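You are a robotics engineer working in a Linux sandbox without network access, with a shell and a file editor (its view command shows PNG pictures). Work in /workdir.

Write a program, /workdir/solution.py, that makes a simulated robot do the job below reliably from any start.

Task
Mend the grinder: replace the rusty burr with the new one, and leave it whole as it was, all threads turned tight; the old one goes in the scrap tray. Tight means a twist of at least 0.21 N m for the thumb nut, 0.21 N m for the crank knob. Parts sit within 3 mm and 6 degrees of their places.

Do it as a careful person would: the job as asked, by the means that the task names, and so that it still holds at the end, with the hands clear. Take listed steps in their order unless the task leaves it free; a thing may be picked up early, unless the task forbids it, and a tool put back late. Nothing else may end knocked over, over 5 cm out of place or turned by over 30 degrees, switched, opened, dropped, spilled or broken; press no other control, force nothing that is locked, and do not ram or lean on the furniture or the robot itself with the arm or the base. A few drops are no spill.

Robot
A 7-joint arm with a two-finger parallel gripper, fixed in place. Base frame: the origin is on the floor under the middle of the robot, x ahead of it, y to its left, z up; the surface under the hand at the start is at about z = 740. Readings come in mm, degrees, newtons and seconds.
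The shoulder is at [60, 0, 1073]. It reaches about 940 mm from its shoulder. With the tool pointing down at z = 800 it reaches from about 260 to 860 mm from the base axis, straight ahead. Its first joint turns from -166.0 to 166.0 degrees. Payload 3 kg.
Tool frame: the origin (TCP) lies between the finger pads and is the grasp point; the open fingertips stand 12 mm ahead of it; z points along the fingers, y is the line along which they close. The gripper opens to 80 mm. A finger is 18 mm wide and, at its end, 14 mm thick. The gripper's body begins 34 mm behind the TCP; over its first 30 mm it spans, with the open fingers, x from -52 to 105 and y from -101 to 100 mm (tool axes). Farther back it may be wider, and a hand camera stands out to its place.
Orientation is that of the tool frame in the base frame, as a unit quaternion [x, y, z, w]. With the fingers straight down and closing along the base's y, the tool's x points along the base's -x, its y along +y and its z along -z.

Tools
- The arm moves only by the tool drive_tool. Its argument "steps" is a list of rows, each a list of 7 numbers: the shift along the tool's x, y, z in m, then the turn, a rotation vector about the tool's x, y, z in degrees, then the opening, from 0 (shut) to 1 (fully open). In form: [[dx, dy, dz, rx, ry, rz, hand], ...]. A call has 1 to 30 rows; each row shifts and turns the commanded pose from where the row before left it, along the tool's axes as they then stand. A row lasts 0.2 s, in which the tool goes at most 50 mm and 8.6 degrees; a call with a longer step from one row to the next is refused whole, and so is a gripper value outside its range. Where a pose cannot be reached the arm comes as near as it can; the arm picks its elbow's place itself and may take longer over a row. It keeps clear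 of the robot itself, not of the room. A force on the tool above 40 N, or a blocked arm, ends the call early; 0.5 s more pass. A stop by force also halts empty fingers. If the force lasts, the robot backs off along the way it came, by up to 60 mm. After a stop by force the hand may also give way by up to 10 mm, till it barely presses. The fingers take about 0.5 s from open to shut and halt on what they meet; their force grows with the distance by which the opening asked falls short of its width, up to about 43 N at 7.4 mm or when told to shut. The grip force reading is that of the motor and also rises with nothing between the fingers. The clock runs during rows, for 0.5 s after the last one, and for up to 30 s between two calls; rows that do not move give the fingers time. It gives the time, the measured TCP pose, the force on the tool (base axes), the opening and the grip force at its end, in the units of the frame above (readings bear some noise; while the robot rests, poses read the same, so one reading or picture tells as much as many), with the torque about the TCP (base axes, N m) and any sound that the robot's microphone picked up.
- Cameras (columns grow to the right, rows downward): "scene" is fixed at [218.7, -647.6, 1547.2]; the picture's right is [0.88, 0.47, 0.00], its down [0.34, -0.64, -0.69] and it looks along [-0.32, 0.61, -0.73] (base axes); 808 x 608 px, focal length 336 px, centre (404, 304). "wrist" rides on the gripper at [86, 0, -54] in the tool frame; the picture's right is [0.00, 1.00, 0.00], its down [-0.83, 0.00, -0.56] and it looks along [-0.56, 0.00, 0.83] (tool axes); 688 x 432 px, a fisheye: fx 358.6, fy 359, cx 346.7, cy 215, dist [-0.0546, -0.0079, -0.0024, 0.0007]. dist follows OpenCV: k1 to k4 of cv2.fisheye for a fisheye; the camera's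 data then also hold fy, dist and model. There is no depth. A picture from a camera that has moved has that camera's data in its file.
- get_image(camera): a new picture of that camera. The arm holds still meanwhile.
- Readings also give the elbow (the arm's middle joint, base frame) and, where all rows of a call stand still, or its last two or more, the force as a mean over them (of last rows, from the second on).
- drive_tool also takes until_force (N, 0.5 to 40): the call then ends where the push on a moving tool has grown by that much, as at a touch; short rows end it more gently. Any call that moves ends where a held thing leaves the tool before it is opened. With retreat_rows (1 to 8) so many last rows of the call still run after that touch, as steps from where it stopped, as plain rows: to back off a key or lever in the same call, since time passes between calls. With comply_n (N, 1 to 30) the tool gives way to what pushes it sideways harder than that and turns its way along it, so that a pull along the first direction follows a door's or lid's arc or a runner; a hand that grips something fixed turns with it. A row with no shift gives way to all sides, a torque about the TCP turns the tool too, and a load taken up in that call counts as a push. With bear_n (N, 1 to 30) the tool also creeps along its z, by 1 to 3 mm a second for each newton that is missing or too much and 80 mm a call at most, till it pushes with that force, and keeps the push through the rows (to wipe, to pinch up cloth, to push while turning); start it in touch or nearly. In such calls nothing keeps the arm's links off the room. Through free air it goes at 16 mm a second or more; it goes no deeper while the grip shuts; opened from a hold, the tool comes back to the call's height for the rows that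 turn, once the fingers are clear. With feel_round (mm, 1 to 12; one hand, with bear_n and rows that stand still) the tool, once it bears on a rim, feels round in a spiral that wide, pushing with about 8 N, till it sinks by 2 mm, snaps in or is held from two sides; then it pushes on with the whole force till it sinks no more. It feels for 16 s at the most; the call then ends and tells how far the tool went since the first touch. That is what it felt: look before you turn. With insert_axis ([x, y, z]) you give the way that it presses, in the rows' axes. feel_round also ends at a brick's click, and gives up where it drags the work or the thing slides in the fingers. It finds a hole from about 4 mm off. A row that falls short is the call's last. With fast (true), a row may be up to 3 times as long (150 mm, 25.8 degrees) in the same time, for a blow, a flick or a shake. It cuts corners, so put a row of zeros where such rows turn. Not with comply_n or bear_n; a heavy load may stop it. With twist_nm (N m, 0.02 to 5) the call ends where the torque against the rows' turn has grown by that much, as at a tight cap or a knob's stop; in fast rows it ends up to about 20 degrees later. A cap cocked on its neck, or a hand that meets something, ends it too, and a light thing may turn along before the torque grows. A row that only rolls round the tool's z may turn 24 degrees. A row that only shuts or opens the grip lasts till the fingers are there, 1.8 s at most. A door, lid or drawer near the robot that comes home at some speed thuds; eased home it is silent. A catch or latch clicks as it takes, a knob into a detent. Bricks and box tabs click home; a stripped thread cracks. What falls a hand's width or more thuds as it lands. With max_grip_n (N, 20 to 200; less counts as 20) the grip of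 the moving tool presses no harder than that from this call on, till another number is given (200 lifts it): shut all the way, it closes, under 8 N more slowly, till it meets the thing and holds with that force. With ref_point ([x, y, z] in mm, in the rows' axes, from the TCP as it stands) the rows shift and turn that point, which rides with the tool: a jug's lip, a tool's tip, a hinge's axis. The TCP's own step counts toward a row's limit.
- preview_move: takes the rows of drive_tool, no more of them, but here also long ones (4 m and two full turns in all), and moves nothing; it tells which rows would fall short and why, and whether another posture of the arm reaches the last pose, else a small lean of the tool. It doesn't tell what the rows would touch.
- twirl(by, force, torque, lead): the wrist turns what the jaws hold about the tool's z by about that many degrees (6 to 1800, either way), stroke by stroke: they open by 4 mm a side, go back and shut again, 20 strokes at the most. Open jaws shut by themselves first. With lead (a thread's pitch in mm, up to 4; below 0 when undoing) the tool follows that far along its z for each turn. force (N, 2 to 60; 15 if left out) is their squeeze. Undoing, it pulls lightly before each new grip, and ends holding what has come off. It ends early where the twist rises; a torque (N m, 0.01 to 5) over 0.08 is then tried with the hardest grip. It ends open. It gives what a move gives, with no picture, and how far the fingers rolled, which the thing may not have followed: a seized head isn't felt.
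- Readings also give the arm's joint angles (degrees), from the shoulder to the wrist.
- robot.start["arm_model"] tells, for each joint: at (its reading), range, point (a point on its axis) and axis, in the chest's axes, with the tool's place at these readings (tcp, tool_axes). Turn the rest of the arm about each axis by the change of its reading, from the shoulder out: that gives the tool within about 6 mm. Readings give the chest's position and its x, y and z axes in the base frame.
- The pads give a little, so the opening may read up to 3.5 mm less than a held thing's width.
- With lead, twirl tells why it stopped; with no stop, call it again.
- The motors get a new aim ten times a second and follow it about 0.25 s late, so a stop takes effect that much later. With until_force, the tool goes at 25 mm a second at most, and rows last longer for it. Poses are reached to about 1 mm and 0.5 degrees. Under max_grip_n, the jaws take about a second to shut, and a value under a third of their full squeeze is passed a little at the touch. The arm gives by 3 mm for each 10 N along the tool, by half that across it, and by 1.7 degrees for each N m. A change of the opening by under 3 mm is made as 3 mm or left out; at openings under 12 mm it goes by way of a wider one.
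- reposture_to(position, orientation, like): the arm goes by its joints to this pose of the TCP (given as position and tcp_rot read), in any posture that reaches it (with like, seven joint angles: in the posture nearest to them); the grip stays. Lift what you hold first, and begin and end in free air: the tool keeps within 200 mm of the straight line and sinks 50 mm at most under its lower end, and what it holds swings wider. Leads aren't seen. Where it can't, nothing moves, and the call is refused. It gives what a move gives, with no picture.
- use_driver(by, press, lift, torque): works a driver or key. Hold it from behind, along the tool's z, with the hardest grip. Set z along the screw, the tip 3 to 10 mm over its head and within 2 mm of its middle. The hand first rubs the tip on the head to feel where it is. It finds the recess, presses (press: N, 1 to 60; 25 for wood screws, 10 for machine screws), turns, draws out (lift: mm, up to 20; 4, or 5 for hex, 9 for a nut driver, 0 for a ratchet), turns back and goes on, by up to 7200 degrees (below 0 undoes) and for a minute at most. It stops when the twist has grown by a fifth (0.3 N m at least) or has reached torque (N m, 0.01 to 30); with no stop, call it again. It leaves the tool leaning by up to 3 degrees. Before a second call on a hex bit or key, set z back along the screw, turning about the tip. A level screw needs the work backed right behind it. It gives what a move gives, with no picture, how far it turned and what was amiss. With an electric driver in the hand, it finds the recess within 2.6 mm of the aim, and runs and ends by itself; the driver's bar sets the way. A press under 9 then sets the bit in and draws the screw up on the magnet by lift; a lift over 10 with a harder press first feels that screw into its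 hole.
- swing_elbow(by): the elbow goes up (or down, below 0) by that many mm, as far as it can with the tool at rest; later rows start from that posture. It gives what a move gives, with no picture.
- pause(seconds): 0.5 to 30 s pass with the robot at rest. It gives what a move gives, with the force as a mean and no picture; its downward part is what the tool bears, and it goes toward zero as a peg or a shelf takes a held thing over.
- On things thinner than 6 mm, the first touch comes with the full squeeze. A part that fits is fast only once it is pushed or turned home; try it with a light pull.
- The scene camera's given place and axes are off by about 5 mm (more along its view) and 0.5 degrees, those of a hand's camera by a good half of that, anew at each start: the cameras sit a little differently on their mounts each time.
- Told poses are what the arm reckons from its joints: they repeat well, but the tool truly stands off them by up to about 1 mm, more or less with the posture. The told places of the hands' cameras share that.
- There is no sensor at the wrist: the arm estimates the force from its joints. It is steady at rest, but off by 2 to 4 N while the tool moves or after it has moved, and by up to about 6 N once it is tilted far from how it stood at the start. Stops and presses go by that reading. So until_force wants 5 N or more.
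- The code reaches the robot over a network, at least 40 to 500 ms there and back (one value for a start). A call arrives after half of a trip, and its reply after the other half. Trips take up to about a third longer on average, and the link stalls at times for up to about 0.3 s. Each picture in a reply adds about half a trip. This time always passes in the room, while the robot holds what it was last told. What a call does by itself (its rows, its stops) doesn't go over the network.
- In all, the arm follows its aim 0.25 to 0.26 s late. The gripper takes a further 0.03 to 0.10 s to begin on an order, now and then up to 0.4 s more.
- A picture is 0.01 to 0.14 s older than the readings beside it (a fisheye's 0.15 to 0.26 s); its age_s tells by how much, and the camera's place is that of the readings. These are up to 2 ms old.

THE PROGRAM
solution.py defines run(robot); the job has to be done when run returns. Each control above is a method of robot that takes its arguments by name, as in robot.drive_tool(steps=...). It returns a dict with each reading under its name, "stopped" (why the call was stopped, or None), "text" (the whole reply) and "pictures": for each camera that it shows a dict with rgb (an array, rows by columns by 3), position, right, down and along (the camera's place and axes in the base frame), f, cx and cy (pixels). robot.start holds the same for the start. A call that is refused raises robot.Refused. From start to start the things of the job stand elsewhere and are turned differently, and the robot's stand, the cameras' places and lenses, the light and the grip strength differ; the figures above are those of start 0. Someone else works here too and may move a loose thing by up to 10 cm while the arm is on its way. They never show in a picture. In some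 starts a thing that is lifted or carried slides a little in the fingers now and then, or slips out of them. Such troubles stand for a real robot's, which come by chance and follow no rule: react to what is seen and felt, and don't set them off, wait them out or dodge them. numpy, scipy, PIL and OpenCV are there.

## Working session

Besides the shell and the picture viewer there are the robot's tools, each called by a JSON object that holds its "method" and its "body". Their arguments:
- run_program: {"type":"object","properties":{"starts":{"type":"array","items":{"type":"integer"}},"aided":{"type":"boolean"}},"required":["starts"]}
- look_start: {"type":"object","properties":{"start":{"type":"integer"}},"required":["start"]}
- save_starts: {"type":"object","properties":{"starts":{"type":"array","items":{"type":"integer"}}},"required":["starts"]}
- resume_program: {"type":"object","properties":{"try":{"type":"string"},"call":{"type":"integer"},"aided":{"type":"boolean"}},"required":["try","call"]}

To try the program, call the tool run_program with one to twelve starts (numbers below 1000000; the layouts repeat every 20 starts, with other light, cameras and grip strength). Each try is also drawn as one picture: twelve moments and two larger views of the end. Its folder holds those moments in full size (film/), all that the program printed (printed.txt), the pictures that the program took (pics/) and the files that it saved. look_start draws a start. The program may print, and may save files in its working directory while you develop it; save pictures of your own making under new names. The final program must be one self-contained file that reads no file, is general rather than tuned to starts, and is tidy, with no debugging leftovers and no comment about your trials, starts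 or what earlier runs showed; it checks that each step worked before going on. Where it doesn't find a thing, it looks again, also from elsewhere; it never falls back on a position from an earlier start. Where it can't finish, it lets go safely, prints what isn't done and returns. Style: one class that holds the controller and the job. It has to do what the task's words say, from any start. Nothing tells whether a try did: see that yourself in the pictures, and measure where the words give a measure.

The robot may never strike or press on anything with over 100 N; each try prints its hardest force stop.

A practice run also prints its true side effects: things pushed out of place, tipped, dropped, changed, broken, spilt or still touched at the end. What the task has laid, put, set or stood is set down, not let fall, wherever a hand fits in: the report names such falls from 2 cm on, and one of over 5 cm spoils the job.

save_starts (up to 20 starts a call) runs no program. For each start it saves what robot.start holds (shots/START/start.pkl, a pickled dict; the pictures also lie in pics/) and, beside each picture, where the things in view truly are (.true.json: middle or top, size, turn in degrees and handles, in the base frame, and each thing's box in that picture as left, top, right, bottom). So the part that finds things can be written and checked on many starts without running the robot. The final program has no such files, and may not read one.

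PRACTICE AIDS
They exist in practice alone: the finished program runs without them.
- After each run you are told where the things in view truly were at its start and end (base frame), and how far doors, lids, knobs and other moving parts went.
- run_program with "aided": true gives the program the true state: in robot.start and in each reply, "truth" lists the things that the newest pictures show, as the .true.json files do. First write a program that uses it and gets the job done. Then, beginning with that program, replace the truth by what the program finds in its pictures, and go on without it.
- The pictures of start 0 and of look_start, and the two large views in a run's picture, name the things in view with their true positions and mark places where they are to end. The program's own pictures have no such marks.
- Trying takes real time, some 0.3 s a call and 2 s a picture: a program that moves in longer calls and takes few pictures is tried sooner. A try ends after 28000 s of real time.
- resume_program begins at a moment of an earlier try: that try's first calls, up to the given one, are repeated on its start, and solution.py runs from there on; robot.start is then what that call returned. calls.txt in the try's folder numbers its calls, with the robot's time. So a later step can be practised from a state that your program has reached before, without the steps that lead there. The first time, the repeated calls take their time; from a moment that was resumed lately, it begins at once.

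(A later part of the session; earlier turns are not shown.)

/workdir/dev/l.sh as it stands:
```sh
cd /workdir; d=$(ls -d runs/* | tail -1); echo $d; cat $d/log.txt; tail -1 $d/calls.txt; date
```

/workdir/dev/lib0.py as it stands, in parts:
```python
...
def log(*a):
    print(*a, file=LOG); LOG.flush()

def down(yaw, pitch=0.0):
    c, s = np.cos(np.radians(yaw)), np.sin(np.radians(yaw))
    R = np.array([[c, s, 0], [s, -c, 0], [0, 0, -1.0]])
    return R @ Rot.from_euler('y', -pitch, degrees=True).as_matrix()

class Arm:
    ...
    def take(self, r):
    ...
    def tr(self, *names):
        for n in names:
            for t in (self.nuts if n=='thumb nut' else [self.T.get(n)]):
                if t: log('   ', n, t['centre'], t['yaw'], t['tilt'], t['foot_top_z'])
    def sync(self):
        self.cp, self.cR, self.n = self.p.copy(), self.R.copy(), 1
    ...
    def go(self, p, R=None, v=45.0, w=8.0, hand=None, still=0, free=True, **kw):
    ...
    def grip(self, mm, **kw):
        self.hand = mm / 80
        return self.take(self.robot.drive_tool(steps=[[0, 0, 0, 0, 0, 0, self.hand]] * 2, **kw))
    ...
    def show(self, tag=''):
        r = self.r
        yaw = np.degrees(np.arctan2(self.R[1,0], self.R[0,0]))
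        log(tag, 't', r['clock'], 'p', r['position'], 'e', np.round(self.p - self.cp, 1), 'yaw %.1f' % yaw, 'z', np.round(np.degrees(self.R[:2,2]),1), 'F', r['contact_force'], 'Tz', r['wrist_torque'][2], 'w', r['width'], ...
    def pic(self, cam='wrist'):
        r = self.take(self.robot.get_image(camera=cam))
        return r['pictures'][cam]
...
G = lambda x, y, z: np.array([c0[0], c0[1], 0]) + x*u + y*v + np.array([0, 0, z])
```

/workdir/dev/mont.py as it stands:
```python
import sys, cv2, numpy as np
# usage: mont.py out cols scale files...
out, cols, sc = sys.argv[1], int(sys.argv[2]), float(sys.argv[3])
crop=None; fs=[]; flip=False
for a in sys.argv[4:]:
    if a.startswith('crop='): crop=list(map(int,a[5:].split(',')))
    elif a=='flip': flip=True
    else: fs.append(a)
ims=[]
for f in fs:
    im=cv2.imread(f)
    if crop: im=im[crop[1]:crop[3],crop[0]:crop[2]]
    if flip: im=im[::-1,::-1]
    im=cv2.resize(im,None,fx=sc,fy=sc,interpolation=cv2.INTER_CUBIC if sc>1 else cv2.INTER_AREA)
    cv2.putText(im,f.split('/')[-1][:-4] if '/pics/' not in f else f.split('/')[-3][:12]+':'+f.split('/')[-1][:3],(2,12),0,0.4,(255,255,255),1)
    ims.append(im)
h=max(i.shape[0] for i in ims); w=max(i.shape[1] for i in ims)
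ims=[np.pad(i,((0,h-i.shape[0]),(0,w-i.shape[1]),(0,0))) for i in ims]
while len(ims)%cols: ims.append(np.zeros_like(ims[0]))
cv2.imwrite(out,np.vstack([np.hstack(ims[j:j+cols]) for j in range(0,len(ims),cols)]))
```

{"method": "resume_program", "body": {"try": "004_start0", "call": 18, "aided": true}}

```text
start 0: the program ran to its end; ended at 231 s after 8 calls; force stops 0; side effects: cm knob is still touched; picture: runs/005_start0/film.png
truly, at the start (base frame, mm): new burr middle [660.0, 313.0, 755.0], turned -158.0 degrees; ring burr middle [550.0, 409.0, 787.0], turned -45.0 degrees; grinder hopper middle [550.0, 409.0, 822.0], turned -45.0 degrees; bearing bridge middle [550.0, 409.0, 854.0], turned -45.0 degrees; grinder crank middle [578.0, 437.0, 890.0], turned -45.0 degrees; thumb nut middle [503.0, 455.0, 814.0], turned -45.0 degrees; thumb nut middle [597.0, 362.0, 814.0], turned -45.0 degrees; crank knob middle [550.0, 409.0, 884.0], turned -45.0 degrees; scrap tray top [424.0, 678.0, 744.0], turned -153.0 degrees; scrap tray middle [424.0, 678.0, 752.0], turned -63.0 degrees
truly, at the end (base frame, mm): new burr middle [660.0, 313.0, 755.0], turned -158.0 degrees; ring burr middle [550.0, 409.0, 787.0], turned -45.0 degrees; grinder hopper middle [550.0, 409.0, 822.0], turned -45.0 degrees; bearing bridge middle [550.0, 409.0, 854.0], turned -45.0 degrees; grinder crank middle [578.0, 437.0, 890.0], turned -45.0 degrees; thumb nut middle [503.0, 455.0, 814.0], turned -45.0 degrees; thumb nut middle [597.0, 362.0, 814.0], turned -45.0 degrees; crank knob middle [550.0, 409.0, 921.0], turned 165.0 degrees; rusty burr middle [550.0, 409.0, 793.0], turned -45.0 degrees; scrap tray top [424.0, 678.0, 744.0], turned -153.0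 degrees; leaflet middle [829.0, 509.0, 873.0], turned -51.0 degrees; scrap tray middle [424.0, 678.0, 752.0], turned -63.0 degrees
```

```bash
bash /workdir/dev/l.sh
```

```text
runs/005_start0
twirl {'by': -360, 'force': 20, 'lead': -1} {'stopped': None, 'clock': 178.5, 'mean force': [0.75, -0.27, -0.63], 'width': 48.5, 'gripper_force': 0.0, 'joint angles': [0.0, 37.2, 44.5, 105.6, -32.9, 51.0, -165.9], 'fingers rolled': -360.0, 'strokes': 3}
 t 178.5 p [549.8, 408.9, 893.9] e [0. 0. 0.] yaw 46.1 z [-0.1 -0. ] F [0.7, -0.2, -0.6] Tz -0.01 w 48.5 g 0.0 q7 -165.9 
    crank knob [550.0, 409.0, 889.0] -45.0 0 [879.0, 899.0]
twirl {'by': -360, 'force': 20, 'lead': -1} {'stopped': None, 'clock': 211.6, 'mean force': [0.01, -1.82, 0.28], 'width': 48.5, 'gripper_force': 0.1, 'joint angles': [-0.3, 37.3, 45.0, 105.4, -33.4, 51.7, -165.6], 'fingers rolled': -360.0, 'strokes': 3}
 t 211.6 p [549.7, 408.7, 895.4] e [0. 0. 0.] yaw 46.2 z [-0.1 -0.4] F [0.0, -1.8, 0.3] Tz -0.06 w 48.5 g 0.1 q7 -165.6 
    crank knob [550.0, 409.0, 890.0] -46.0 0 [880.0, 900.0]
twirl {'by': -360, 'force': 20, 'lead': -1} {'stopped': 'it has come off its thread and is still held', 'clock': 229.4, 'width': 31.5, 'gripper_force': 16.8, 'joint angles': [-4.2, 39.7, 50.3, 104.6, -37.9, 54.5, -193.2], 'fingers rolled': -210.0, 'strokes': 2}
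 t 229.4 p [549.9, 409.6, 901.6] e [0. 0. 0.] yaw 76.4 z [ 0.1 -0.7] F [2.7, -0.1, 1.2] Tz -0.09 w 31.5 g 16.8 q7 -193.2 
    crank knob [550.0, 409.0, 896.0] 165.0 0 [886.0, 906.0]
clock: 229.4
position: [549.9, 409.6, 901.6]
tcp_rot: [0.786, 0.618, -0.003, 0.005]
contact_force: [2.7, -0.1, 1.2]
wrist_torque: [-0.12, 0.2, -0.09]
width: 31.5
gripper_force: 16.8
joint angles: [-4.2, 39.7, 50.3, 104.6, -37.9, 54.5, -193.2]
elbow: [306.0, 46.0, 1283.0]
chest position: [0.1, -0.0, 1073.1]
chest axes: [[1.0, 0.0, 0.0], [0.0, 1.0, 0.0], [0.0, 0.0, 1.0]]
fingers rolled: -210.0
strokes: 2
stopped: it has come off its thread and is still held
 t 231.1 p [550.1, 408.8, 926.8] e [ 0.1 -0.4  0.1] yaw 76.4 z [ 0.1 -0.7] F [-2.0, -1.9, -0.1] Tz -0.1 w 31.1 g 40.8 q7 -194.3 
    crank knob [550.0, 409.0, 921.0] 165.0 0 [911.0, 931.0]
    grinder crank [578.0, 437.0, 890.0] -45.0 1 [861.0, 919.0]
26 231.2 s get_image
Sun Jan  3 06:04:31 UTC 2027
```

```bash
cd /workdir; cat >> dev/lib0.py <<'EOF'
import time
T0 = time.time()
def roll_rows(deg, hand):
    n = int(np.ceil(abs(deg) / 23.9))
    return [[0, 0, 0, 0, 0, deg / n, hand]] * n
def unscrew(a, p, y0, span, dia, name, maxn=40):
    """p: TCP; y0: heading at stroke start; heading grows by span"""
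    p = np.array(p, float)
    op = (dia + 8) / 80
    for i in range(maxn):
        a.hand = op
        rows = []
        if i:
            rows += [[0, 0, 0.0025 - span / 360e3, 0, 0, 0, 0], [0, 0, 0, 0, 0, 0, op]] + roll_rows(span, op)
        rows += [[0, 0, 0, 0, 0, 0, 0]] + roll_rows(-span, 0) + [[0, 0, -0.0025, 0, 0, 0, 0]]
        r = a.take(a.robot.drive_tool(steps=rows, max_grip_n=30))
        a.hand = 0
        p[2] += span / 360
        a.cp = p + [0, 0, 2.5 - span / 360]; a.cR = down(y0 + span)
        a.show('s%d real %.0f' % (i, time.time() - T0))
        if r['stopped']: log('STOP', r['stopped']); a.sync(); return
        if a.p[2] > a.cp[2] - 0.8:
            r = a.go(a.cp + [0, 0, 2], free=False); a.show('  pull')
            if a.p[2] > a.cp[2] - 1.0: return
            a.go(a.cp - [0, 0, 2], free=False)
EOF
cat > dev/e3.py <<'EOF'
def run(robot):
    a = Arm(robot)
    R = down(yaw - 90)
    a.go(G(0, 0, 950), R, still=2); a.show('arr')
    y0 = yaw - 90 - 100
    a.go(G(0, 0, 920), down(y0), hand=0.6); a.show('920')
    a.go(G(0, 0, 888), down(y0), v=10); a.show('888')
    unscrew(a, G(0, 0, 888), y0, 270, 32, 'crank knob', 11)
    a.go(a.cp + [0,0,25], v=5, until_force=10); a.show(); a.pic(); a.tr('crank knob', 'grinder crank')
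EOF
cat dev/lib0.py dev/e3.py > solution.py
```

```text
(no output)
```

{"method": "run_program", "body": {"starts": [0], "aided": true}}

```text
start 0: the program ran to its end; ended at 71 s after 15 calls; force stops 0; side effects: cm knob is still touched; picture: runs/006_start0/film.png
truly, at the start (base frame, mm): new burr middle [660.0, 313.0, 755.0], turned -158.0 degrees; ring burr middle [550.0, 409.0, 787.0], turned -45.0 degrees; grinder hopper middle [550.0, 409.0, 822.0], turned -45.0 degrees; bearing bridge middle [550.0, 409.0, 854.0], turned -45.0 degrees; grinder crank middle [578.0, 437.0, 890.0], turned -45.0 degrees; thumb nut middle [503.0, 455.0, 814.0], turned -45.0 degrees; thumb nut middle [597.0, 362.0, 814.0], turned -45.0 degrees; crank knob middle [550.0, 409.0, 884.0], turned -45.0 degrees; scrap tray top [424.0, 678.0, 744.0], turned -153.0 degrees; scrap tray middle [424.0, 678.0, 752.0], turned -63.0 degrees
truly, at the end (base frame, mm): new burr middle [660.0, 313.0, 755.0], turned -158.0 degrees; ring burr middle [550.0, 409.0, 787.0], turned -45.0 degrees; grinder hopper middle [550.0, 409.0, 822.0], turned -45.0 degrees; bearing bridge middle [550.0, 409.0, 854.0], turned -45.0 degrees; grinder crank middle [578.0, 437.0, 890.0], turned -45.0 degrees; thumb nut middle [503.0, 455.0, 814.0], turned -45.0 degrees; thumb nut middle [597.0, 362.0, 814.0], turned -45.0 degrees; crank knob middle [551.0, 409.0, 919.0], turned -130.0 degrees; rusty burr middle [550.0, 409.0, 793.0], turned -45.0 degrees; scrap tray top [424.0, 678.0, 744.0], turned -153.0 degrees; leaflet middle [829.0, 509.0, 873.0], turned -51.0 degrees; scrap tray middle [424.0, 678.0, 752.0], turned -63.0 degrees
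```

```bash
bash /workdir/dev/l.sh
```

```text
runs/006_start0
arr t 2.6 p [550.6, 408.4, 949.4] e [ 0.2 -0.1 -0.3] yaw -134.8 z [-0.   0.1] F [-0.5, -0.9, 0.7] Tz -0.04 w 80.0 g 0.0 q7 -8.3 
920 t 5.8 p [550.4, 408.4, 920.0] e [ 0.2 -0.2  0. ] yaw 124.6 z [-0.1  0.1] F [0.7, -0.1, 0.4] Tz -0.07 w 48.1 g 0.1 q7 85.8 
888 t 7.2 p [550.1, 408.4, 887.9] e [ 0.  -0.2 -0.1] yaw 124.9 z [-0.1 -0.1] F [-1.6, -1.5, 0.3] Tz -0.01 w 48.1 g 0.1 q7 84.6 
s0 real 11 t 11.1 p [549.3, 408.2, 888.6] e [-0.8 -0.5 -1.9] yaw 35.3 z [ 0.1 -0.1] F [-2.9, -2.6, -2.2] Tz -0.2 w 30.9 g 25.7 q7 -164.4 
s1 real 19 t 18.3 p [549.6, 408.7, 889.5] e [-0.5  0.  -1.8] yaw 35.0 z [0.2 0.1] F [1.7, 0.1, -0.8] Tz 0.06 w 30.9 g 25.2 q7 -164.4 
s2 real 28 t 25.5 p [549.3, 408.6, 889.8] e [-0.8 -0.1 -2.2] yaw 35.2 z [-0.2 -0.2] F [-3.9, -2.1, -2.7] Tz -0.1 w 30.7 g 29.1 q7 -164.4 
s3 real 36 t 32.8 p [549.2, 408.4, 890.6] e [-0.9 -0.3 -2.1] yaw 35.5 z [-0.1 -0. ] F [-4.5, -0.9, -4.3] Tz -0.13 w 30.7 g 25.8 q7 -164.9 
s4 real 43 t 39.6 p [549.5, 408.6, 891.5] e [-0.6 -0.1 -2. ] yaw 35.0 z [0.1 0.1] F [0.6, -0.2, -4.6] Tz 0.17 w 30.4 g 25.8 q7 -164.4 
s5 real 50 t 46.6 p [549.7, 408.8, 892.6] e [-0.4  0.1 -1.6] yaw 35.3 z [0. 0.] F [1.2, -0.4, -3.2] Tz 0.09 w 30.4 g 25.9 q7 -164.4 
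s6 real 57 t 53.8 p [549.8, 408.9, 892.5] e [-0.3  0.2 -2.5] yaw 35.2 z [-0.1 -0.1] F [1.6, 0.1, -5.2] Tz -0.12 w 30.4 g 25.5 q7 -164.6 
s7 real 64 t 60.9 p [549.4, 408.4, 893.9] e [-0.7 -0.3 -1.9] yaw 35.2 z [-0.1 -0.1] F [-1.7, -0.8, -2.9] Tz -0.3 w 30.2 g 25.7 q7 -164.6 
s8 real 71 t 68.5 p [548.9, 408.5, 896.2] e [-1.2 -0.2 -0.3] yaw 35.2 z [0. 0.] F [-1.8, -2.1, -1.7] Tz 0.0 w 30.2 g 25.9 q7 -164.7 
  pull t 69.3 p [549.8, 408.5, 898.2] e [-0.3 -0.2 -0.3] yaw 35.2 z [0.1 0. ] F [-1.1, -2.0, -0.2] Tz 0.11 w 30.2 g 25.6 q7 -164.6 
 t 70.9 p [550.0, 408.0, 922.4] e [-0.1 -0.5 -0.8] yaw 35.2 z [ 0.  -0.1] F [-0.6, -0.5, -1.0] Tz -0.04 w 30.2 g 25.6 q7 -165.4 
    crank knob [551.0, 409.0, 919.0] -130.0 0 [909.0, 929.0]
    grinder crank [578.0, 437.0, 890.0] -45.0 0 [862.0, 919.0]
15 70.9 s get_image
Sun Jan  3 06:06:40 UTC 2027
```

```bash
cd /workdir; cat >> dev/lib0.py <<'EOF'
def turn_to(a, p, y1, y0):
    n = int(np.ceil(abs(y1 - y0) / 150)) or 1
    for k in range(1, n + 1): a.go(p, down(y0 + (y1 - y0) * k / n))
def park(a, x, y, z, R, name, opening):
    a.go(G(x, y, a.cp[2]), R)
    a.go(G(x, y, z + 8), R); a.show('over ' + name)
    a.go(G(x, y, z - 5), R, v=2, until_force=5, free=False); a.show('down')
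    a.grip(opening); a.sync()
    a.go(G(x, y, z + 60), R, hand=opening / 80); a.grip(80); a.pic(); a.tr(name)
EOF
cat > dev/e3.py <<'EOF'
def run(robot):
    a = Arm(robot)
    R = down(yaw - 90)
    a.go(G(0, 0, 950))
    turn_to(a, G(0, 0, 950), yaw - 90, yaw + 80); a.pic()
    park(a, -100, -150, 754, R, 'crank knob', 50)
    a.go(G(-100, -150, 950), R); a.go(G(0, -30, 950), R); a.go(G(0, -30, 900), R, still=2); a.pic()
    a.go(G(0, 0, 900), R, hand=0.6); a.pic()
    # crank by its hub, tool leaning not needed: the handle lies behind the hand
    a.go(G(0, 0, 875), R, v=10, still=1); a.show('crank'); a.pic()
    a.grip(0, max_grip_n=200); a.show('grip'); a.pic()
    a.go(G(0, 0, 915), R, v=5, until_force=12); a.show('lift'); a.pic(); a.tr('grinder crank')
    a.go(G(0, 0, 950), R)
    park(a, 220, -260, 753, R, 'grinder crank', 50)
    a.go(G(220, -260, 950), R); a.go(G(0, -30, 950), R); a.go(G(0, -30, 900), R, still=2); a.pic()
    a.go(G(0, 0, 900), R, hand=0.6); a.pic()
    R2 = down(yaw)
    a.go(G(0, 0, 910), R2); a.pic()
    a.go(G(0, 0, 860), R2, v=10, still=1, until_force=10); a.show('bridge'); a.pic()
    a.grip(0); a.show('grip'); a.pic()
    a.go(G(0, 0, 915), R2, v=5, until_force=12); a.show('lift'); a.pic(); a.tr('bearing bridge')
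    a.go(G(0, 0, 950), R2)
    park(a, 0, -200, 755, R2, 'bearing bridge', 50)
    a.go(G(0, -200, 950), R2); a.go(G(0, -30, 950), R); a.go(G(0, -30, 890), R, still=2); a.pic()
    a.go(G(0, -10, 870), R, still=2); a.pic()
    a.go(G(0, -10, 920), R)
    a.go(G(66, 0, 920), R2)
    a.go(G(66, 0, 860), R2, hand=0.5); a.pic()
    a.go(G(66, 0, 821), R2, v=10, still=1, until_force=10); a.show('nut'); a.pic(); a.pic('scene')
EOF
cat dev/lib0.py dev/e3.py > solution.py
```

```text
(no output)
```

{"method": "resume_program", "body": {"try": "006_start0", "call": 14, "aided": true}}

```text
start 0: the program ran to its end; ended at 152 s after 66 calls; force stops 0; side effects: none; picture: runs/007_start0/film.png
truly, at the start (base frame, mm): new burr middle [660.0, 313.0, 755.0], turned -158.0 degrees; ring burr middle [550.0, 409.0, 787.0], turned -45.0 degrees; grinder hopper middle [550.0, 409.0, 822.0], turned -45.0 degrees; bearing bridge middle [550.0, 409.0, 854.0], turned -45.0 degrees; grinder crank middle [578.0, 437.0, 890.0], turned -45.0 degrees; thumb nut middle [503.0, 455.0, 814.0], turned -45.0 degrees; thumb nut middle [597.0, 362.0, 814.0], turned -45.0 degrees; crank knob middle [550.0, 409.0, 884.0], turned -45.0 degrees; scrap tray top [424.0, 678.0, 744.0], turned -153.0 degrees; scrap tray middle [424.0, 678.0, 752.0], turned -63.0 degrees
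truly, at the end (base frame, mm): new burr middle [660.0, 313.0, 755.0], turned -158.0 degrees; ring burr middle [550.0, 409.0, 787.0], turned -45.0 degrees; grinder hopper middle [550.0, 409.0, 822.0], turned -45.0 degrees; bearing bridge middle [410.0, 268.0, 749.0], turned -42.0 degrees; grinder crank middle [550.0, 97.0, 768.0], turned -45.0 degrees; thumb nut middle [503.0, 455.0, 814.0], turned -45.0 degrees; thumb nut middle [597.0, 362.0, 814.0], turned -45.0 degrees; crank knob middle [374.0, 374.0, 750.0], turned 61.0 degrees; scrap tray top [424.0, 678.0, 744.0], turned -153.0 degrees; leaflet middle [829.0, 509.0, 873.0], turned -51.0 degrees; scrap tray middle [424.0, 678.0, 752.0], turned -63.0 degrees
```

```bash
bash /workdir/dev/l.sh; ls /workdir/runs/007_start0/pics/*.png | xargs -n1 basename | tr '\n' ' '
```

```text
runs/007_start0
over crank knob t 81.0 p [373.4, 373.7, 761.9] e [ 0.1  0.3 -0.1] yaw -135.0 z [-0.   0.1] F [1.0, 0.7, 0.1] Tz -0.25 w 30.2 g 26.4 q7 8.0 
STOP stopped in row 7: the force on the tool changed by as much as was asked; the commanded pose now lies on the row's line, as far along as the tool got
down t 82.9 p [373.5, 374.0, 753.6] e [0. 0. 0.] yaw -135.0 z [-0.   0.1] F [-1.1, -2.2, 1.4] Tz -0.07 w 30.2 g 25.7 q7 8.1 
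    crank knob [374.0, 374.0, 750.0] 61.0 0 [740.0, 760.0]
crank t 95.0 p [550.3, 408.7, 874.4] e [ 0.1  0.  -0.5] yaw -135.0 z [ 0.1 -0.1] F [-0.9, -1.4, 1.2] Tz -0.06 w 48.1 g 0.0 q7 -4.8 
grip t 96.3 p [550.3, 408.9, 874.6] e [ 0.1  0.2 -0.2] yaw -135.0 z [0.1 0. ] F [-1.2, -0.5, 1.2] Tz -0.07 w 22.5 g 42.8 q7 -4.8 
lift t 98.8 p [550.2, 409.4, 915.5] e [0.1 0.5 0.4] yaw -135.0 z [ 0.1 -0.2] F [0.7, -0.6, -1.9] Tz -0.06 w 22.5 g 42.8 q7 -4.7 
    grinder crank [578.0, 437.0, 931.0] -45.0 1 [902.0, 959.0]
over grinder crank t 103.6 p [522.3, 69.3, 760.6] e [ 0.4  0.  -0.3] yaw -134.9 z [0.1 0.3] F [-2.2, -0.8, -1.2] Tz 0.02 w 22.5 g 42.7 q7 -46.2 
STOP stopped in row 7: the force on the tool changed by as much as was asked; the commanded pose now lies on the row's line, as far along as the tool got
down t 105.7 p [521.9, 69.7, 752.2] e [0. 0. 0.] yaw -135.0 z [0.2 0.3] F [-0.5, 1.2, 1.1] Tz -0.1 w 22.5 g 43.0 q7 -46.5 
    grinder crank [550.0, 97.0, 768.0] -45.0 0 [740.0, 796.0]
bridge t 121.6 p [550.3, 408.6, 859.2] e [ 0.1 -0.1 -0.6] yaw -45.5 z [0.2 0.1] F [-1.3, -2.5, 0.4] Tz -0.11 w 48.1 g 0.0 q7 -87.5 
grip t 122.9 p [550.2, 408.5, 859.4] e [ 0.1 -0.2 -0.4] yaw -45.1 z [ 0.1 -0. ] F [-1.1, -1.9, -0.5] Tz -0.2 w 23.3 g 43.1 q7 -87.8 
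lift t 126.0 p [550.6, 408.8, 914.2] e [ 0.4  0.1 -0.6] yaw -45.1 z [ 0.1 -0. ] F [-0.8, -0.3, -0.5] Tz -0.11 w 23.3 g 42.7 q7 -88.9 
    bearing bridge [551.0, 409.0, 908.0] -43.0 0 [900.0, 917.0]
over bearing bridge t 130.8 p [408.7, 267.5, 762.7] e [ 0.   0.2 -0.2] yaw -45.0 z [0.  0.1] F [-1.4, 1.3, -0.1] Tz -0.17 w 23.3 g 43.3 q7 -84.0 
STOP stopped in row 7: the force on the tool changed by as much as was asked; the commanded pose now lies on the row's line, as far along as the tool got
down t 132.7 p [409.6, 268.0, 754.5] e [0. 0. 0.] yaw -45.0 z [0.  0.1] F [-0.9, 1.1, 2.4] Tz -0.05 w 23.3 g 42.9 q7 -83.4 
    bearing bridge [410.0, 268.0, 749.0] -42.0 0 [740.0, 757.0]
nut t 152.1 p [596.7, 362.5, 821.1] e [-0.1  0.4  0.1] yaw -44.9 z [0.3 0. ] F [-0.5, -0.7, 0.9] Tz -0.12 w 39.9 g 0.0 q7 -85.6 
80 152.3 s get_image
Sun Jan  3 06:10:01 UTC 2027
030_wrist.png 039_wrist.png 044_wrist.png 046_wrist.png 048_wrist.png 050_wrist.png 053_wrist.png 062_wrist.png 067_wrist.png 069_wrist.png 071_wrist.png 074_wrist.png 076_wrist.png 079_wrist.png 088_wrist.png 093_wrist.png 095_wrist.png 100_wrist.png 102_wrist.png 103_scene.png 
```

```bash
cd /workdir; python3 dev/mont.py dev/a.png 3 1.4 crop=170,110,530,432 runs/007_start0/pics/{030,039,044,053,062,067,079,088,102}_wrist.png
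```

```text
(no output)
```

View /workdir/dev/a.png

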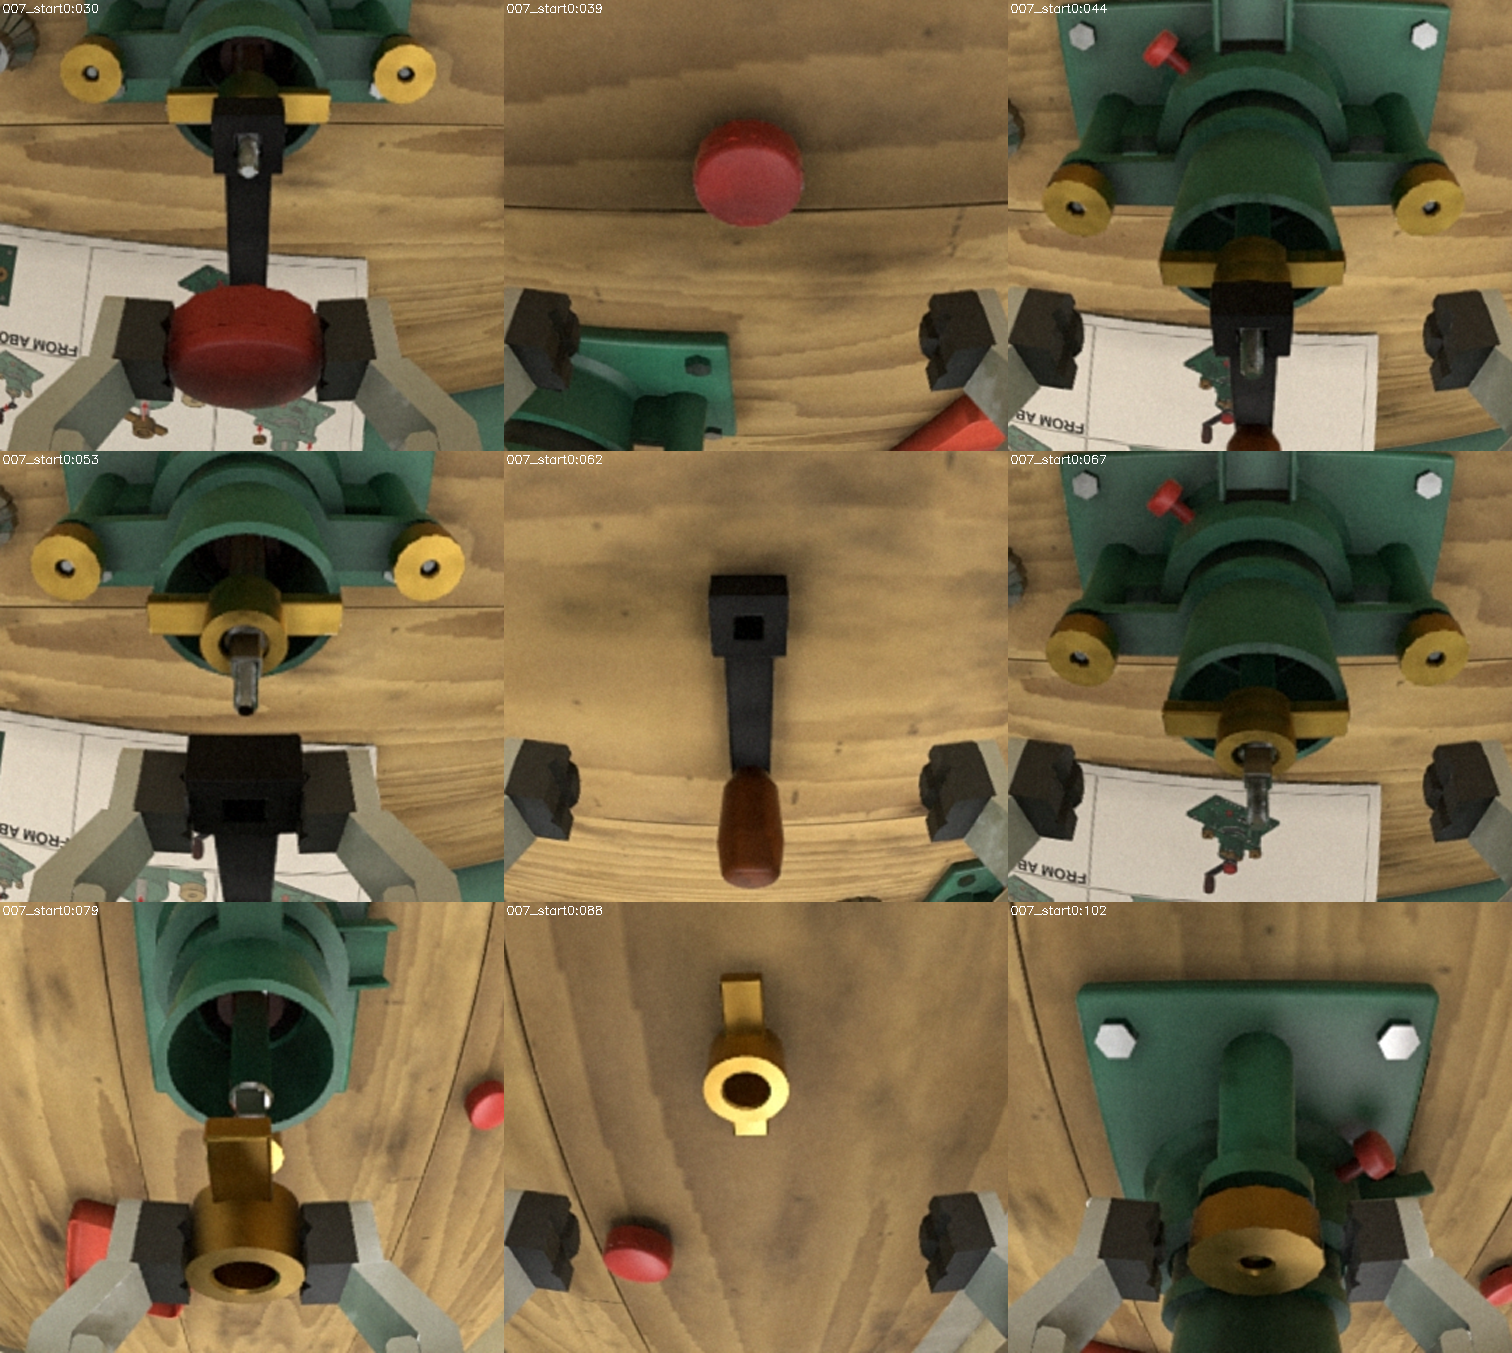

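```bash
cd /workdir; cat > dev/e3.py <<'EOF'
def run(robot):
    a = Arm(robot)
    P = G(66, 0, 821)
    for s in (1, -1):
        a.go(P, down(yaw + s * 30))
        for k in range(35, 80, 5):
            r = a.go(P, down(yaw + s * k), w=2.5, free=False); a.show('roll %d' % (s * k))
            if np.linalg.norm(a.p - a.cp) > 1.3 or abs(r['wrist_torque'][2]) > 0.45: break
        a.go(P, down(yaw))
EOF
cat dev/lib0.py dev/e3.py > solution.py
```

```text
(no output)
```

{"method": "resume_program", "body": {"try": "007_start0", "call": 78, "aided": true}}

```text
start 0: the program ran to its end; ended at 172 s after 16 calls; force stops 0; side effects: none; picture: runs/008_start0/film.png
truly, at the start (base frame, mm): new burr middle [660.0, 313.0, 755.0], turned -158.0 degrees; ring burr middle [550.0, 409.0, 787.0], turned -45.0 degrees; grinder hopper middle [550.0, 409.0, 822.0], turned -45.0 degrees; bearing bridge middle [550.0, 409.0, 854.0], turned -45.0 degrees; grinder crank middle [578.0, 437.0, 890.0], turned -45.0 degrees; thumb nut middle [503.0, 455.0, 814.0], turned -45.0 degrees; thumb nut middle [597.0, 362.0, 814.0], turned -45.0 degrees; crank knob middle [550.0, 409.0, 884.0], turned -45.0 degrees; scrap tray top [424.0, 678.0, 744.0], turned -153.0 degrees; scrap tray middle [424.0, 678.0, 752.0], turned -63.0 degrees
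truly, at the end (base frame, mm): new burr middle [660.0, 313.0, 755.0], turned -158.0 degrees; ring burr middle [550.0, 409.0, 787.0], turned -45.0 degrees; grinder hopper middle [550.0, 409.0, 822.0], turned -45.0 degrees; bearing bridge middle [410.0, 268.0, 749.0], turned -42.0 degrees; grinder crank middle [550.0, 97.0, 768.0], turned -45.0 degrees; thumb nut middle [503.0, 455.0, 814.0], turned -45.0 degrees; thumb nut middle [597.0, 362.0, 814.0], turned -45.0 degrees; crank knob middle [374.0, 374.0, 750.0], turned 61.0 degrees; scrap tray top [424.0, 678.0, 744.0], turned -153.0 degrees; leaflet middle [829.0, 509.0, 873.0], turned -51.0 degrees; scrap tray middle [424.0, 678.0, 752.0], turned -63.0 degrees
```

```bash
bash /workdir/dev/l.sh
```

```text
runs/008_start0
roll 35 t 154.4 p [597.1, 362.4, 821.4] e [0.3 0.4 0.4] yaw -10.3 z [-0.2 -0.1] F [1.0, -2.3, -0.3] Tz 0.03 w 39.9 g 0.1 q7 -116.9 
roll 40 t 155.4 p [596.9, 362.7, 821.4] e [0.1 0.7 0.4] yaw -5.2 z [-0.2 -0.1] F [-0.3, -2.8, -1.1] Tz -0.01 w 39.9 g 0.0 q7 -121.5 
roll 45 t 156.4 p [597.1, 362.5, 821.4] e [0.3 0.5 0.4] yaw -0.2 z [-0.1 -0.1] F [1.3, -2.1, -0.9] Tz -0.13 w 39.9 g 0.1 q7 -125.9 
roll 50 t 157.4 p [596.6, 362.1, 821.3] e [-0.2  0.1  0.3] yaw 4.8 z [-0.1 -0.1] F [-2.1, -1.7, -0.1] Tz -0.06 w 39.9 g 0.2 q7 -130.4 
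roll 55 t 158.4 p [596.8, 362.2, 821.6] e [0.  0.2 0.6] yaw 9.8 z [-0.1 -0.1] F [0.1, -0.5, -1.3] Tz 0.08 w 39.9 g 0.0 q7 -134.7 
roll 60 t 159.4 p [598.8, 363.0, 821.7] e [2.  1.  0.7] yaw 14.2 z [-0.2 -0.1] F [6.3, 2.7, 0.0] Tz -0.34 w 40.1 g 1.4 q7 -139.2 
roll -35 t 164.0 p [596.7, 362.0, 821.0] e [-0.1 -0.   0. ] yaw -80.0 z [-0.   0.2] F [-0.3, -1.5, 0.5] Tz -0.09 w 39.9 g 0.0 q7 -54.6 
roll -40 t 165.2 p [596.9, 361.8, 820.9] e [ 0.1 -0.2 -0.1] yaw -85.1 z [-0.   0.3] F [-0.5, -0.4, 1.5] Tz -0.13 w 39.9 g 0.1 q7 -50.2 
roll -45 t 166.2 p [596.9, 361.8, 820.9] e [ 0.1 -0.2 -0.1] yaw -90.0 z [0.  0.3] F [-1.2, -1.2, 1.0] Tz -0.14 w 39.9 g 0.1 q7 -45.8 
roll -50 t 167.4 p [596.9, 361.8, 820.9] e [ 0.1 -0.2 -0.1] yaw -94.9 z [-0.1  0.2] F [-0.4, -0.9, 0.9] Tz -0.14 w 39.9 g 0.1 q7 -41.5 
roll -55 t 168.3 p [597.0, 361.7, 820.8] e [ 0.2 -0.3 -0.2] yaw -100.0 z [-0.1  0.2] F [0.4, -2.1, -0.8] Tz 0.06 w 39.9 g 0.1 q7 -37.0 
roll -60 t 169.5 p [596.3, 359.5, 820.4] e [-0.5 -2.5 -0.6] yaw -104.7 z [-0.2  0.4] F [-3.6, -5.3, -1.1] Tz 0.13 w 40.1 g 1.2 q7 -33.0 
94 171.7 s drive_tool
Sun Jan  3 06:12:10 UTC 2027
```

```bash
cd /workdir; cat > dev/e4.py <<'EOF'
def run(robot):
    a = Arm(robot)
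    s = robot.start['pictures']['scene']
    P, r_, d_, al = [np.array(s[k]) for k in ('position', 'right', 'down', 'along')]
    log(P, r_, d_, al)
    R = Rot.from_matrix(np.column_stack([r_, np.cross(d_, r_), d_])).as_matrix()
    T = P + 300 * al + 90 * d_
    a.go([450, -200, 1250], down(-130))
    for k in (0, -45, -90, 90, 180):
        Rk = R @ Rot.from_euler('z', k, degrees=True).as_matrix()
        if k == 90: a.go(T, R)
        a.go(T, Rk, still=2); a.show(); p = a.pic('scene')
        pickle.dump((p, a.p, a.R, a.r['joint angles']), open('h%d.pkl' % k, 'wb'))
EOF
cat dev/lib0.py dev/e4.py > solution.py
```

```text
(no output)
```

{"method": "run_program", "body": {"starts": [5], "aided": true}}

```text
start 5: the program ran to its end; ended at 23 s after 12 calls; force stops 0; side effects: none; picture: runs/009_start5/film.png
truly, at the start (base frame, mm): new burr middle [392.0, -187.0, 755.0], turned 34.0 degrees; ring burr middle [578.0, -100.0, 787.0], turned -90.0 degrees; grinder hopper middle [578.0, -100.0, 822.0], turned -90.0 degrees; bearing bridge middle [578.0, -100.0, 854.0], turned -90.0 degrees; grinder crank middle [617.0, -100.0, 890.0], turned -90.0 degrees; thumb nut middle [578.0, -34.0, 814.0], turned -90.0 degrees; thumb nut middle [578.0, -166.0, 814.0], turned -90.0 degrees; crank knob middle [578.0, -100.0, 884.0], turned -90.0 degrees; scrap tray top [552.0, 211.0, 744.0], turned -167.0 degrees; scrap tray middle [552.0, 211.0, 752.0], turned -77.0 degrees
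truly, at the end (base frame, mm): new burr middle [392.0, -187.0, 755.0], turned 34.0 degrees; ring burr middle [578.0, -100.0, 787.0], turned -90.0 degrees; grinder hopper middle [578.0, -100.0, 822.0], turned -90.0 degrees; thumb nut middle [578.0, -34.0, 814.0], turned -90.0 degrees; scrap tray top [552.0, 211.0, 744.0], turned -167.0 degrees
```

```bash
bash /workdir/dev/l.sh; cd /workdir; cat > dev/hv.py <<'EOF'
import pickle, cv2, numpy as np
out=[]
for k in (0,180,-90,90):
    p,T,R,q=pickle.load(open(f'runs/009_start5/h{k}.pkl','rb'))
    ax = R[:,0] if k in (0,180) else R[:,1]
    S=2.5
    xs=np.arange(-140,140,1/S); zs=np.arange(-230,30,1/S)
    X,Z=np.meshgrid(xs,zs)
    W=T+X[...,None]*ax+Z[...,None]*R[:,2]-p['position']
    dd=W@p['along']
    im=cv2.remap(p['rgb'][:,:,::-1],(p['cx']-.5+p['f']*(W@p['right'])/dd).astype('f'),(p['cy']-.5+p['f']*(W@p['down'])/dd).astype('f'),cv2.INTER_CUBIC)
    ov=im.copy()
    for x in range(-140,140,20):
        cv2.line(ov,(int((x+140)*S),0),(int((x+140)*S),2000),(0,255,255),1); cv2.putText(im,str(x),(int((x+140)*S),12),0,0.4,(0,0,255))
    for z in range(-220,30,20):
        cv2.line(ov,(0,int((z+230)*S)),(2000,int((z+230)*S)),(0,255,255),1); cv2.putText(im,str(z),(0,int((z+230)*S)),0,0.4,(0,0,255))
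    out.append(cv2.addWeighted(im,.75,ov,.25,0))
cv2.imwrite('dev/a.png',np.vstack([np.hstack(out[:2]),np.hstack(out[2:])]))
EOF
python3 dev/hv.py
```

```text
runs/009_start5
[  52.6 -648.1 1388.8] [ 0.5785 -0.8157  0.    ] [-0.317  -0.2248 -0.9214] [ 0.7516  0.533  -0.3886]
 t 6.1 p [250.3, -508.0, 1188.5] e [ 0.5  0.3 -0.5] yaw -54.4 z [-18.2 -12.9] F [0.1, -2.2, -0.3] Tz -0.04 w 79.9 g 0.1 q7 -157.9 
 t 9.4 p [250.3, -508.8, 1188.9] e [ 0.6 -0.3 -0.3] yaw -12.2 z [-18. -13.] F [1.8, -0.9, -1.6] Tz -0.1 w 79.9 g 0.0 q7 -200.7 
 t 11.5 p [249.8, -508.2, 1187.8] e [ 0.2  0.2 -1.1] yaw 1.3 z [-18.1 -12.8] F [0.9, -0.8, 0.1] Tz 0.04 w 79.9 g 0.1 q7 -208.6 
 t 18.6 p [250.3, -508.3, 1187.4] e [ 0.6  0.1 -1.4] yaw -163.9 z [-18.2 -12.6] F [0.1, -0.6, -0.6] Tz 0.08 w 79.9 g 0.0 q7 -43.0 
 t 22.6 p [250.0, -507.9, 1187.3] e [ 0.3  0.4 -1.5] yaw 112.9 z [-18.1 -12.7] F [1.1, 0.1, -0.9] Tz 0.02 w 79.9 g 0.1 q7 42.3 
12 23.0 s get_image
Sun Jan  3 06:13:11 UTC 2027
```

View /workdir/dev/a.png

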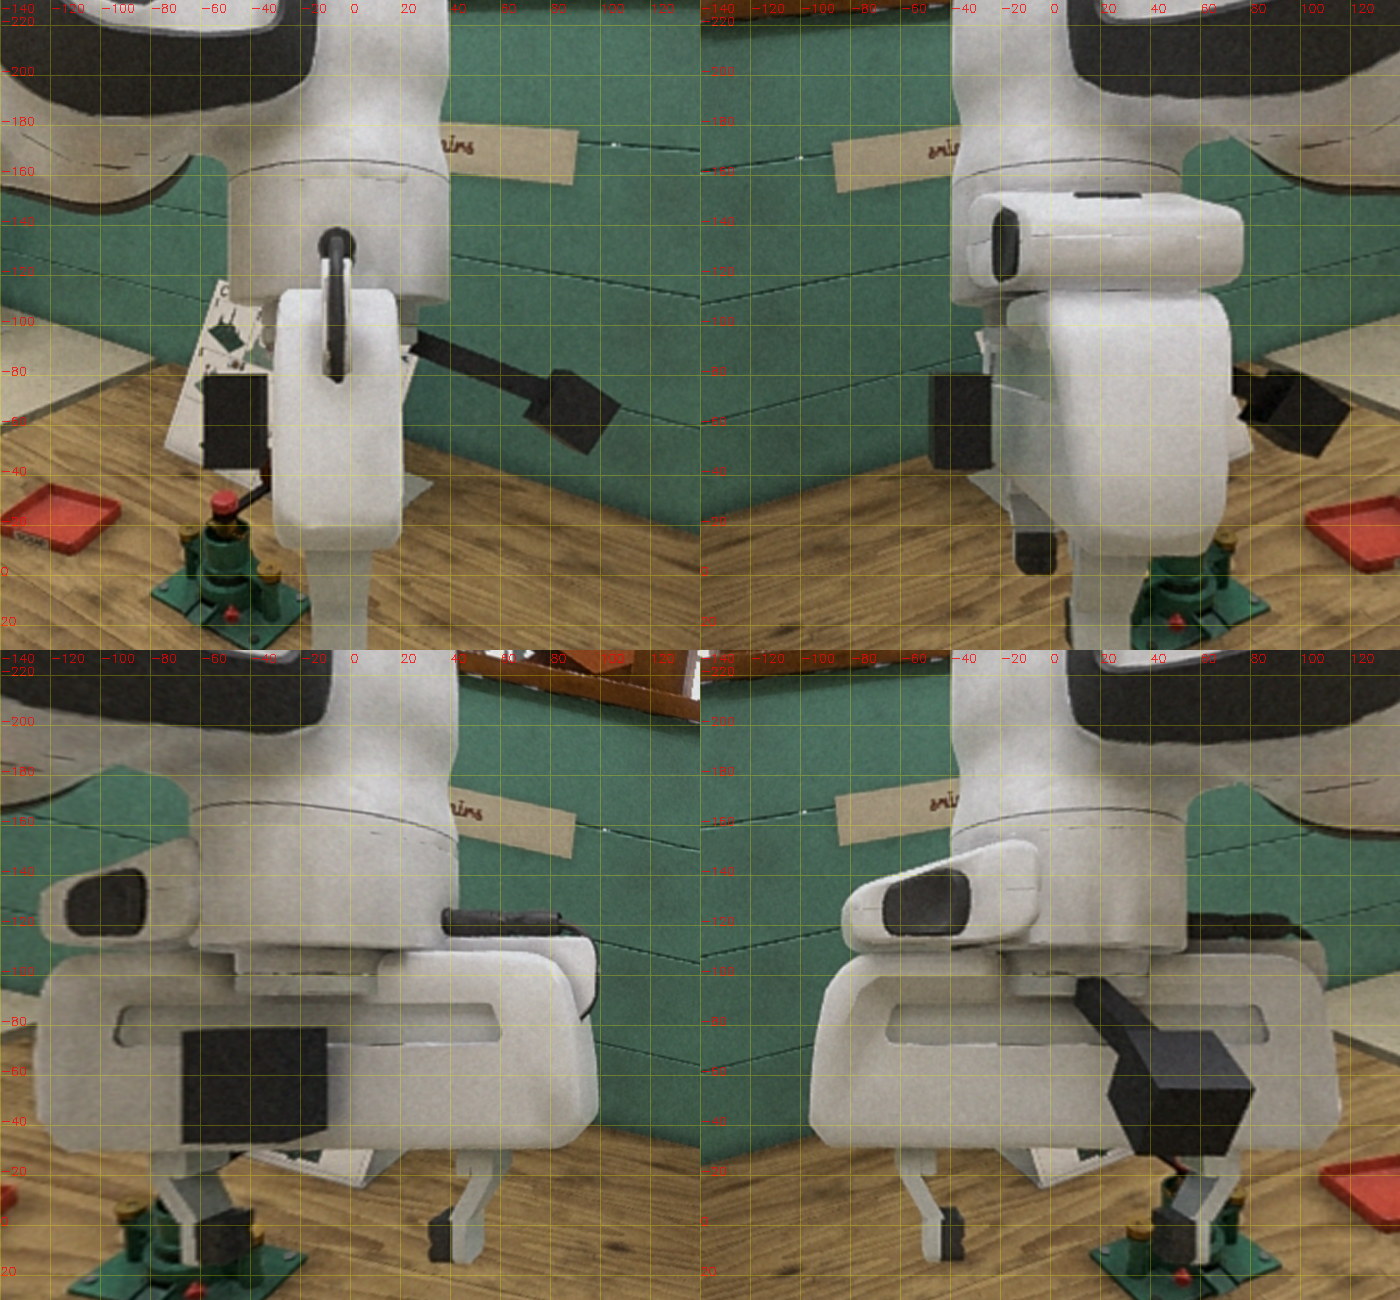

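```bash
cd /workdir; cat > dev/e3.py <<'EOF'
def run(robot):
    a = Arm(robot)
    P = G(66, 0, 821); R = down(yaw - 90)
    a.go(P, down(yaw - 48))
    unscrew(a, P, yaw - 48, 95, 28, 'thumb nut', 40)
    a.go(a.cp + [0,0,25], down(yaw), v=5); a.show(); a.pic(); a.tr('thumb nut')
    a.go(G(66, 0, 930))
    park(a, 80, -140, 755, R, 'thumb nut', 45)
    a.go(G(80, -140, 930)); R3 = down(yaw - 180)
    a.go(G(-66, 0, 930), R3); a.go(G(-66, 0, 860), R3, hand=0.5, still=1); a.pic()
    P = G(-66, 0, 821)
    a.go(P, R3, v=10, still=1); a.show('nut2'); a.pic()
    a.go(P, down(yaw - 180 - 23))
    unscrew(a, P, yaw - 180 - 23, 71, 28, 'thumb nut', 50)
    a.go(a.cp + [0,0,25], R3, v=5); a.show(); a.pic(); a.tr('thumb nut')
    a.go(G(-66, 0, 930))
    park(a, -120, -260, 755, R, 'thumb nut', 45)
    a.go(G(-120, -260, 950))
    a.go(G(0, 0, 960), down(yaw)); a.go(G(0, 0, 960), down(yaw + 90)); a.pic()
    RT = down(yaw + 90, -55)
    a.go(G(0, -4, 940), RT, still=2); a.show('tilt'); log(a.r['joint angles']); a.pic()
    a.go(G(0, -4, 890), RT, still=2); a.show('tilt'); a.pic()
    a.go(G(0, -4, 842), RT, v=10, until_force=8); a.show('tilt'); a.pic(); a.pic('scene')
EOF
cat dev/lib0.py dev/e3.py > solution.py
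```

```text
(no output)
```

{"method": "resume_program", "body": {"try": "007_start0", "call": 78, "aided": true}}

```text
start 0: the program ran to its end; ended at 428 s after 102 calls; force stops 0; side effects: none; picture: runs/010_start0/film.png
truly, at the start (base frame, mm): new burr middle [660.0, 313.0, 755.0], turned -158.0 degrees; ring burr middle [550.0, 409.0, 787.0], turned -45.0 degrees; grinder hopper middle [550.0, 409.0, 822.0], turned -45.0 degrees; bearing bridge middle [550.0, 409.0, 854.0], turned -45.0 degrees; grinder crank middle [578.0, 437.0, 890.0], turned -45.0 degrees; thumb nut middle [503.0, 455.0, 814.0], turned -45.0 degrees; thumb nut middle [597.0, 362.0, 814.0], turned -45.0 degrees; crank knob middle [550.0, 409.0, 884.0], turned -45.0 degrees; scrap tray top [424.0, 678.0, 744.0], turned -153.0 degrees; scrap tray middle [424.0, 678.0, 752.0], turned -63.0 degrees
truly, at the end (base frame, mm): new burr middle [660.0, 313.0, 755.0], turned -158.0 degrees; ring burr middle [550.0, 409.0, 787.0], turned -45.0 degrees; grinder hopper middle [550.0, 409.0, 822.0], turned -45.0 degrees; grinder crank middle [550.0, 97.0, 768.0], turned -45.0 degrees; rusty burr middle [550.0, 409.0, 793.0], turned -45.0 degrees; scrap tray top [424.0, 678.0, 744.0], turned -153.0 degrees; leaflet middle [829.0, 509.0, 873.0], turned -51.0 degrees; scrap tray middle [424.0, 678.0, 752.0], turned -63.0 degrees
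```

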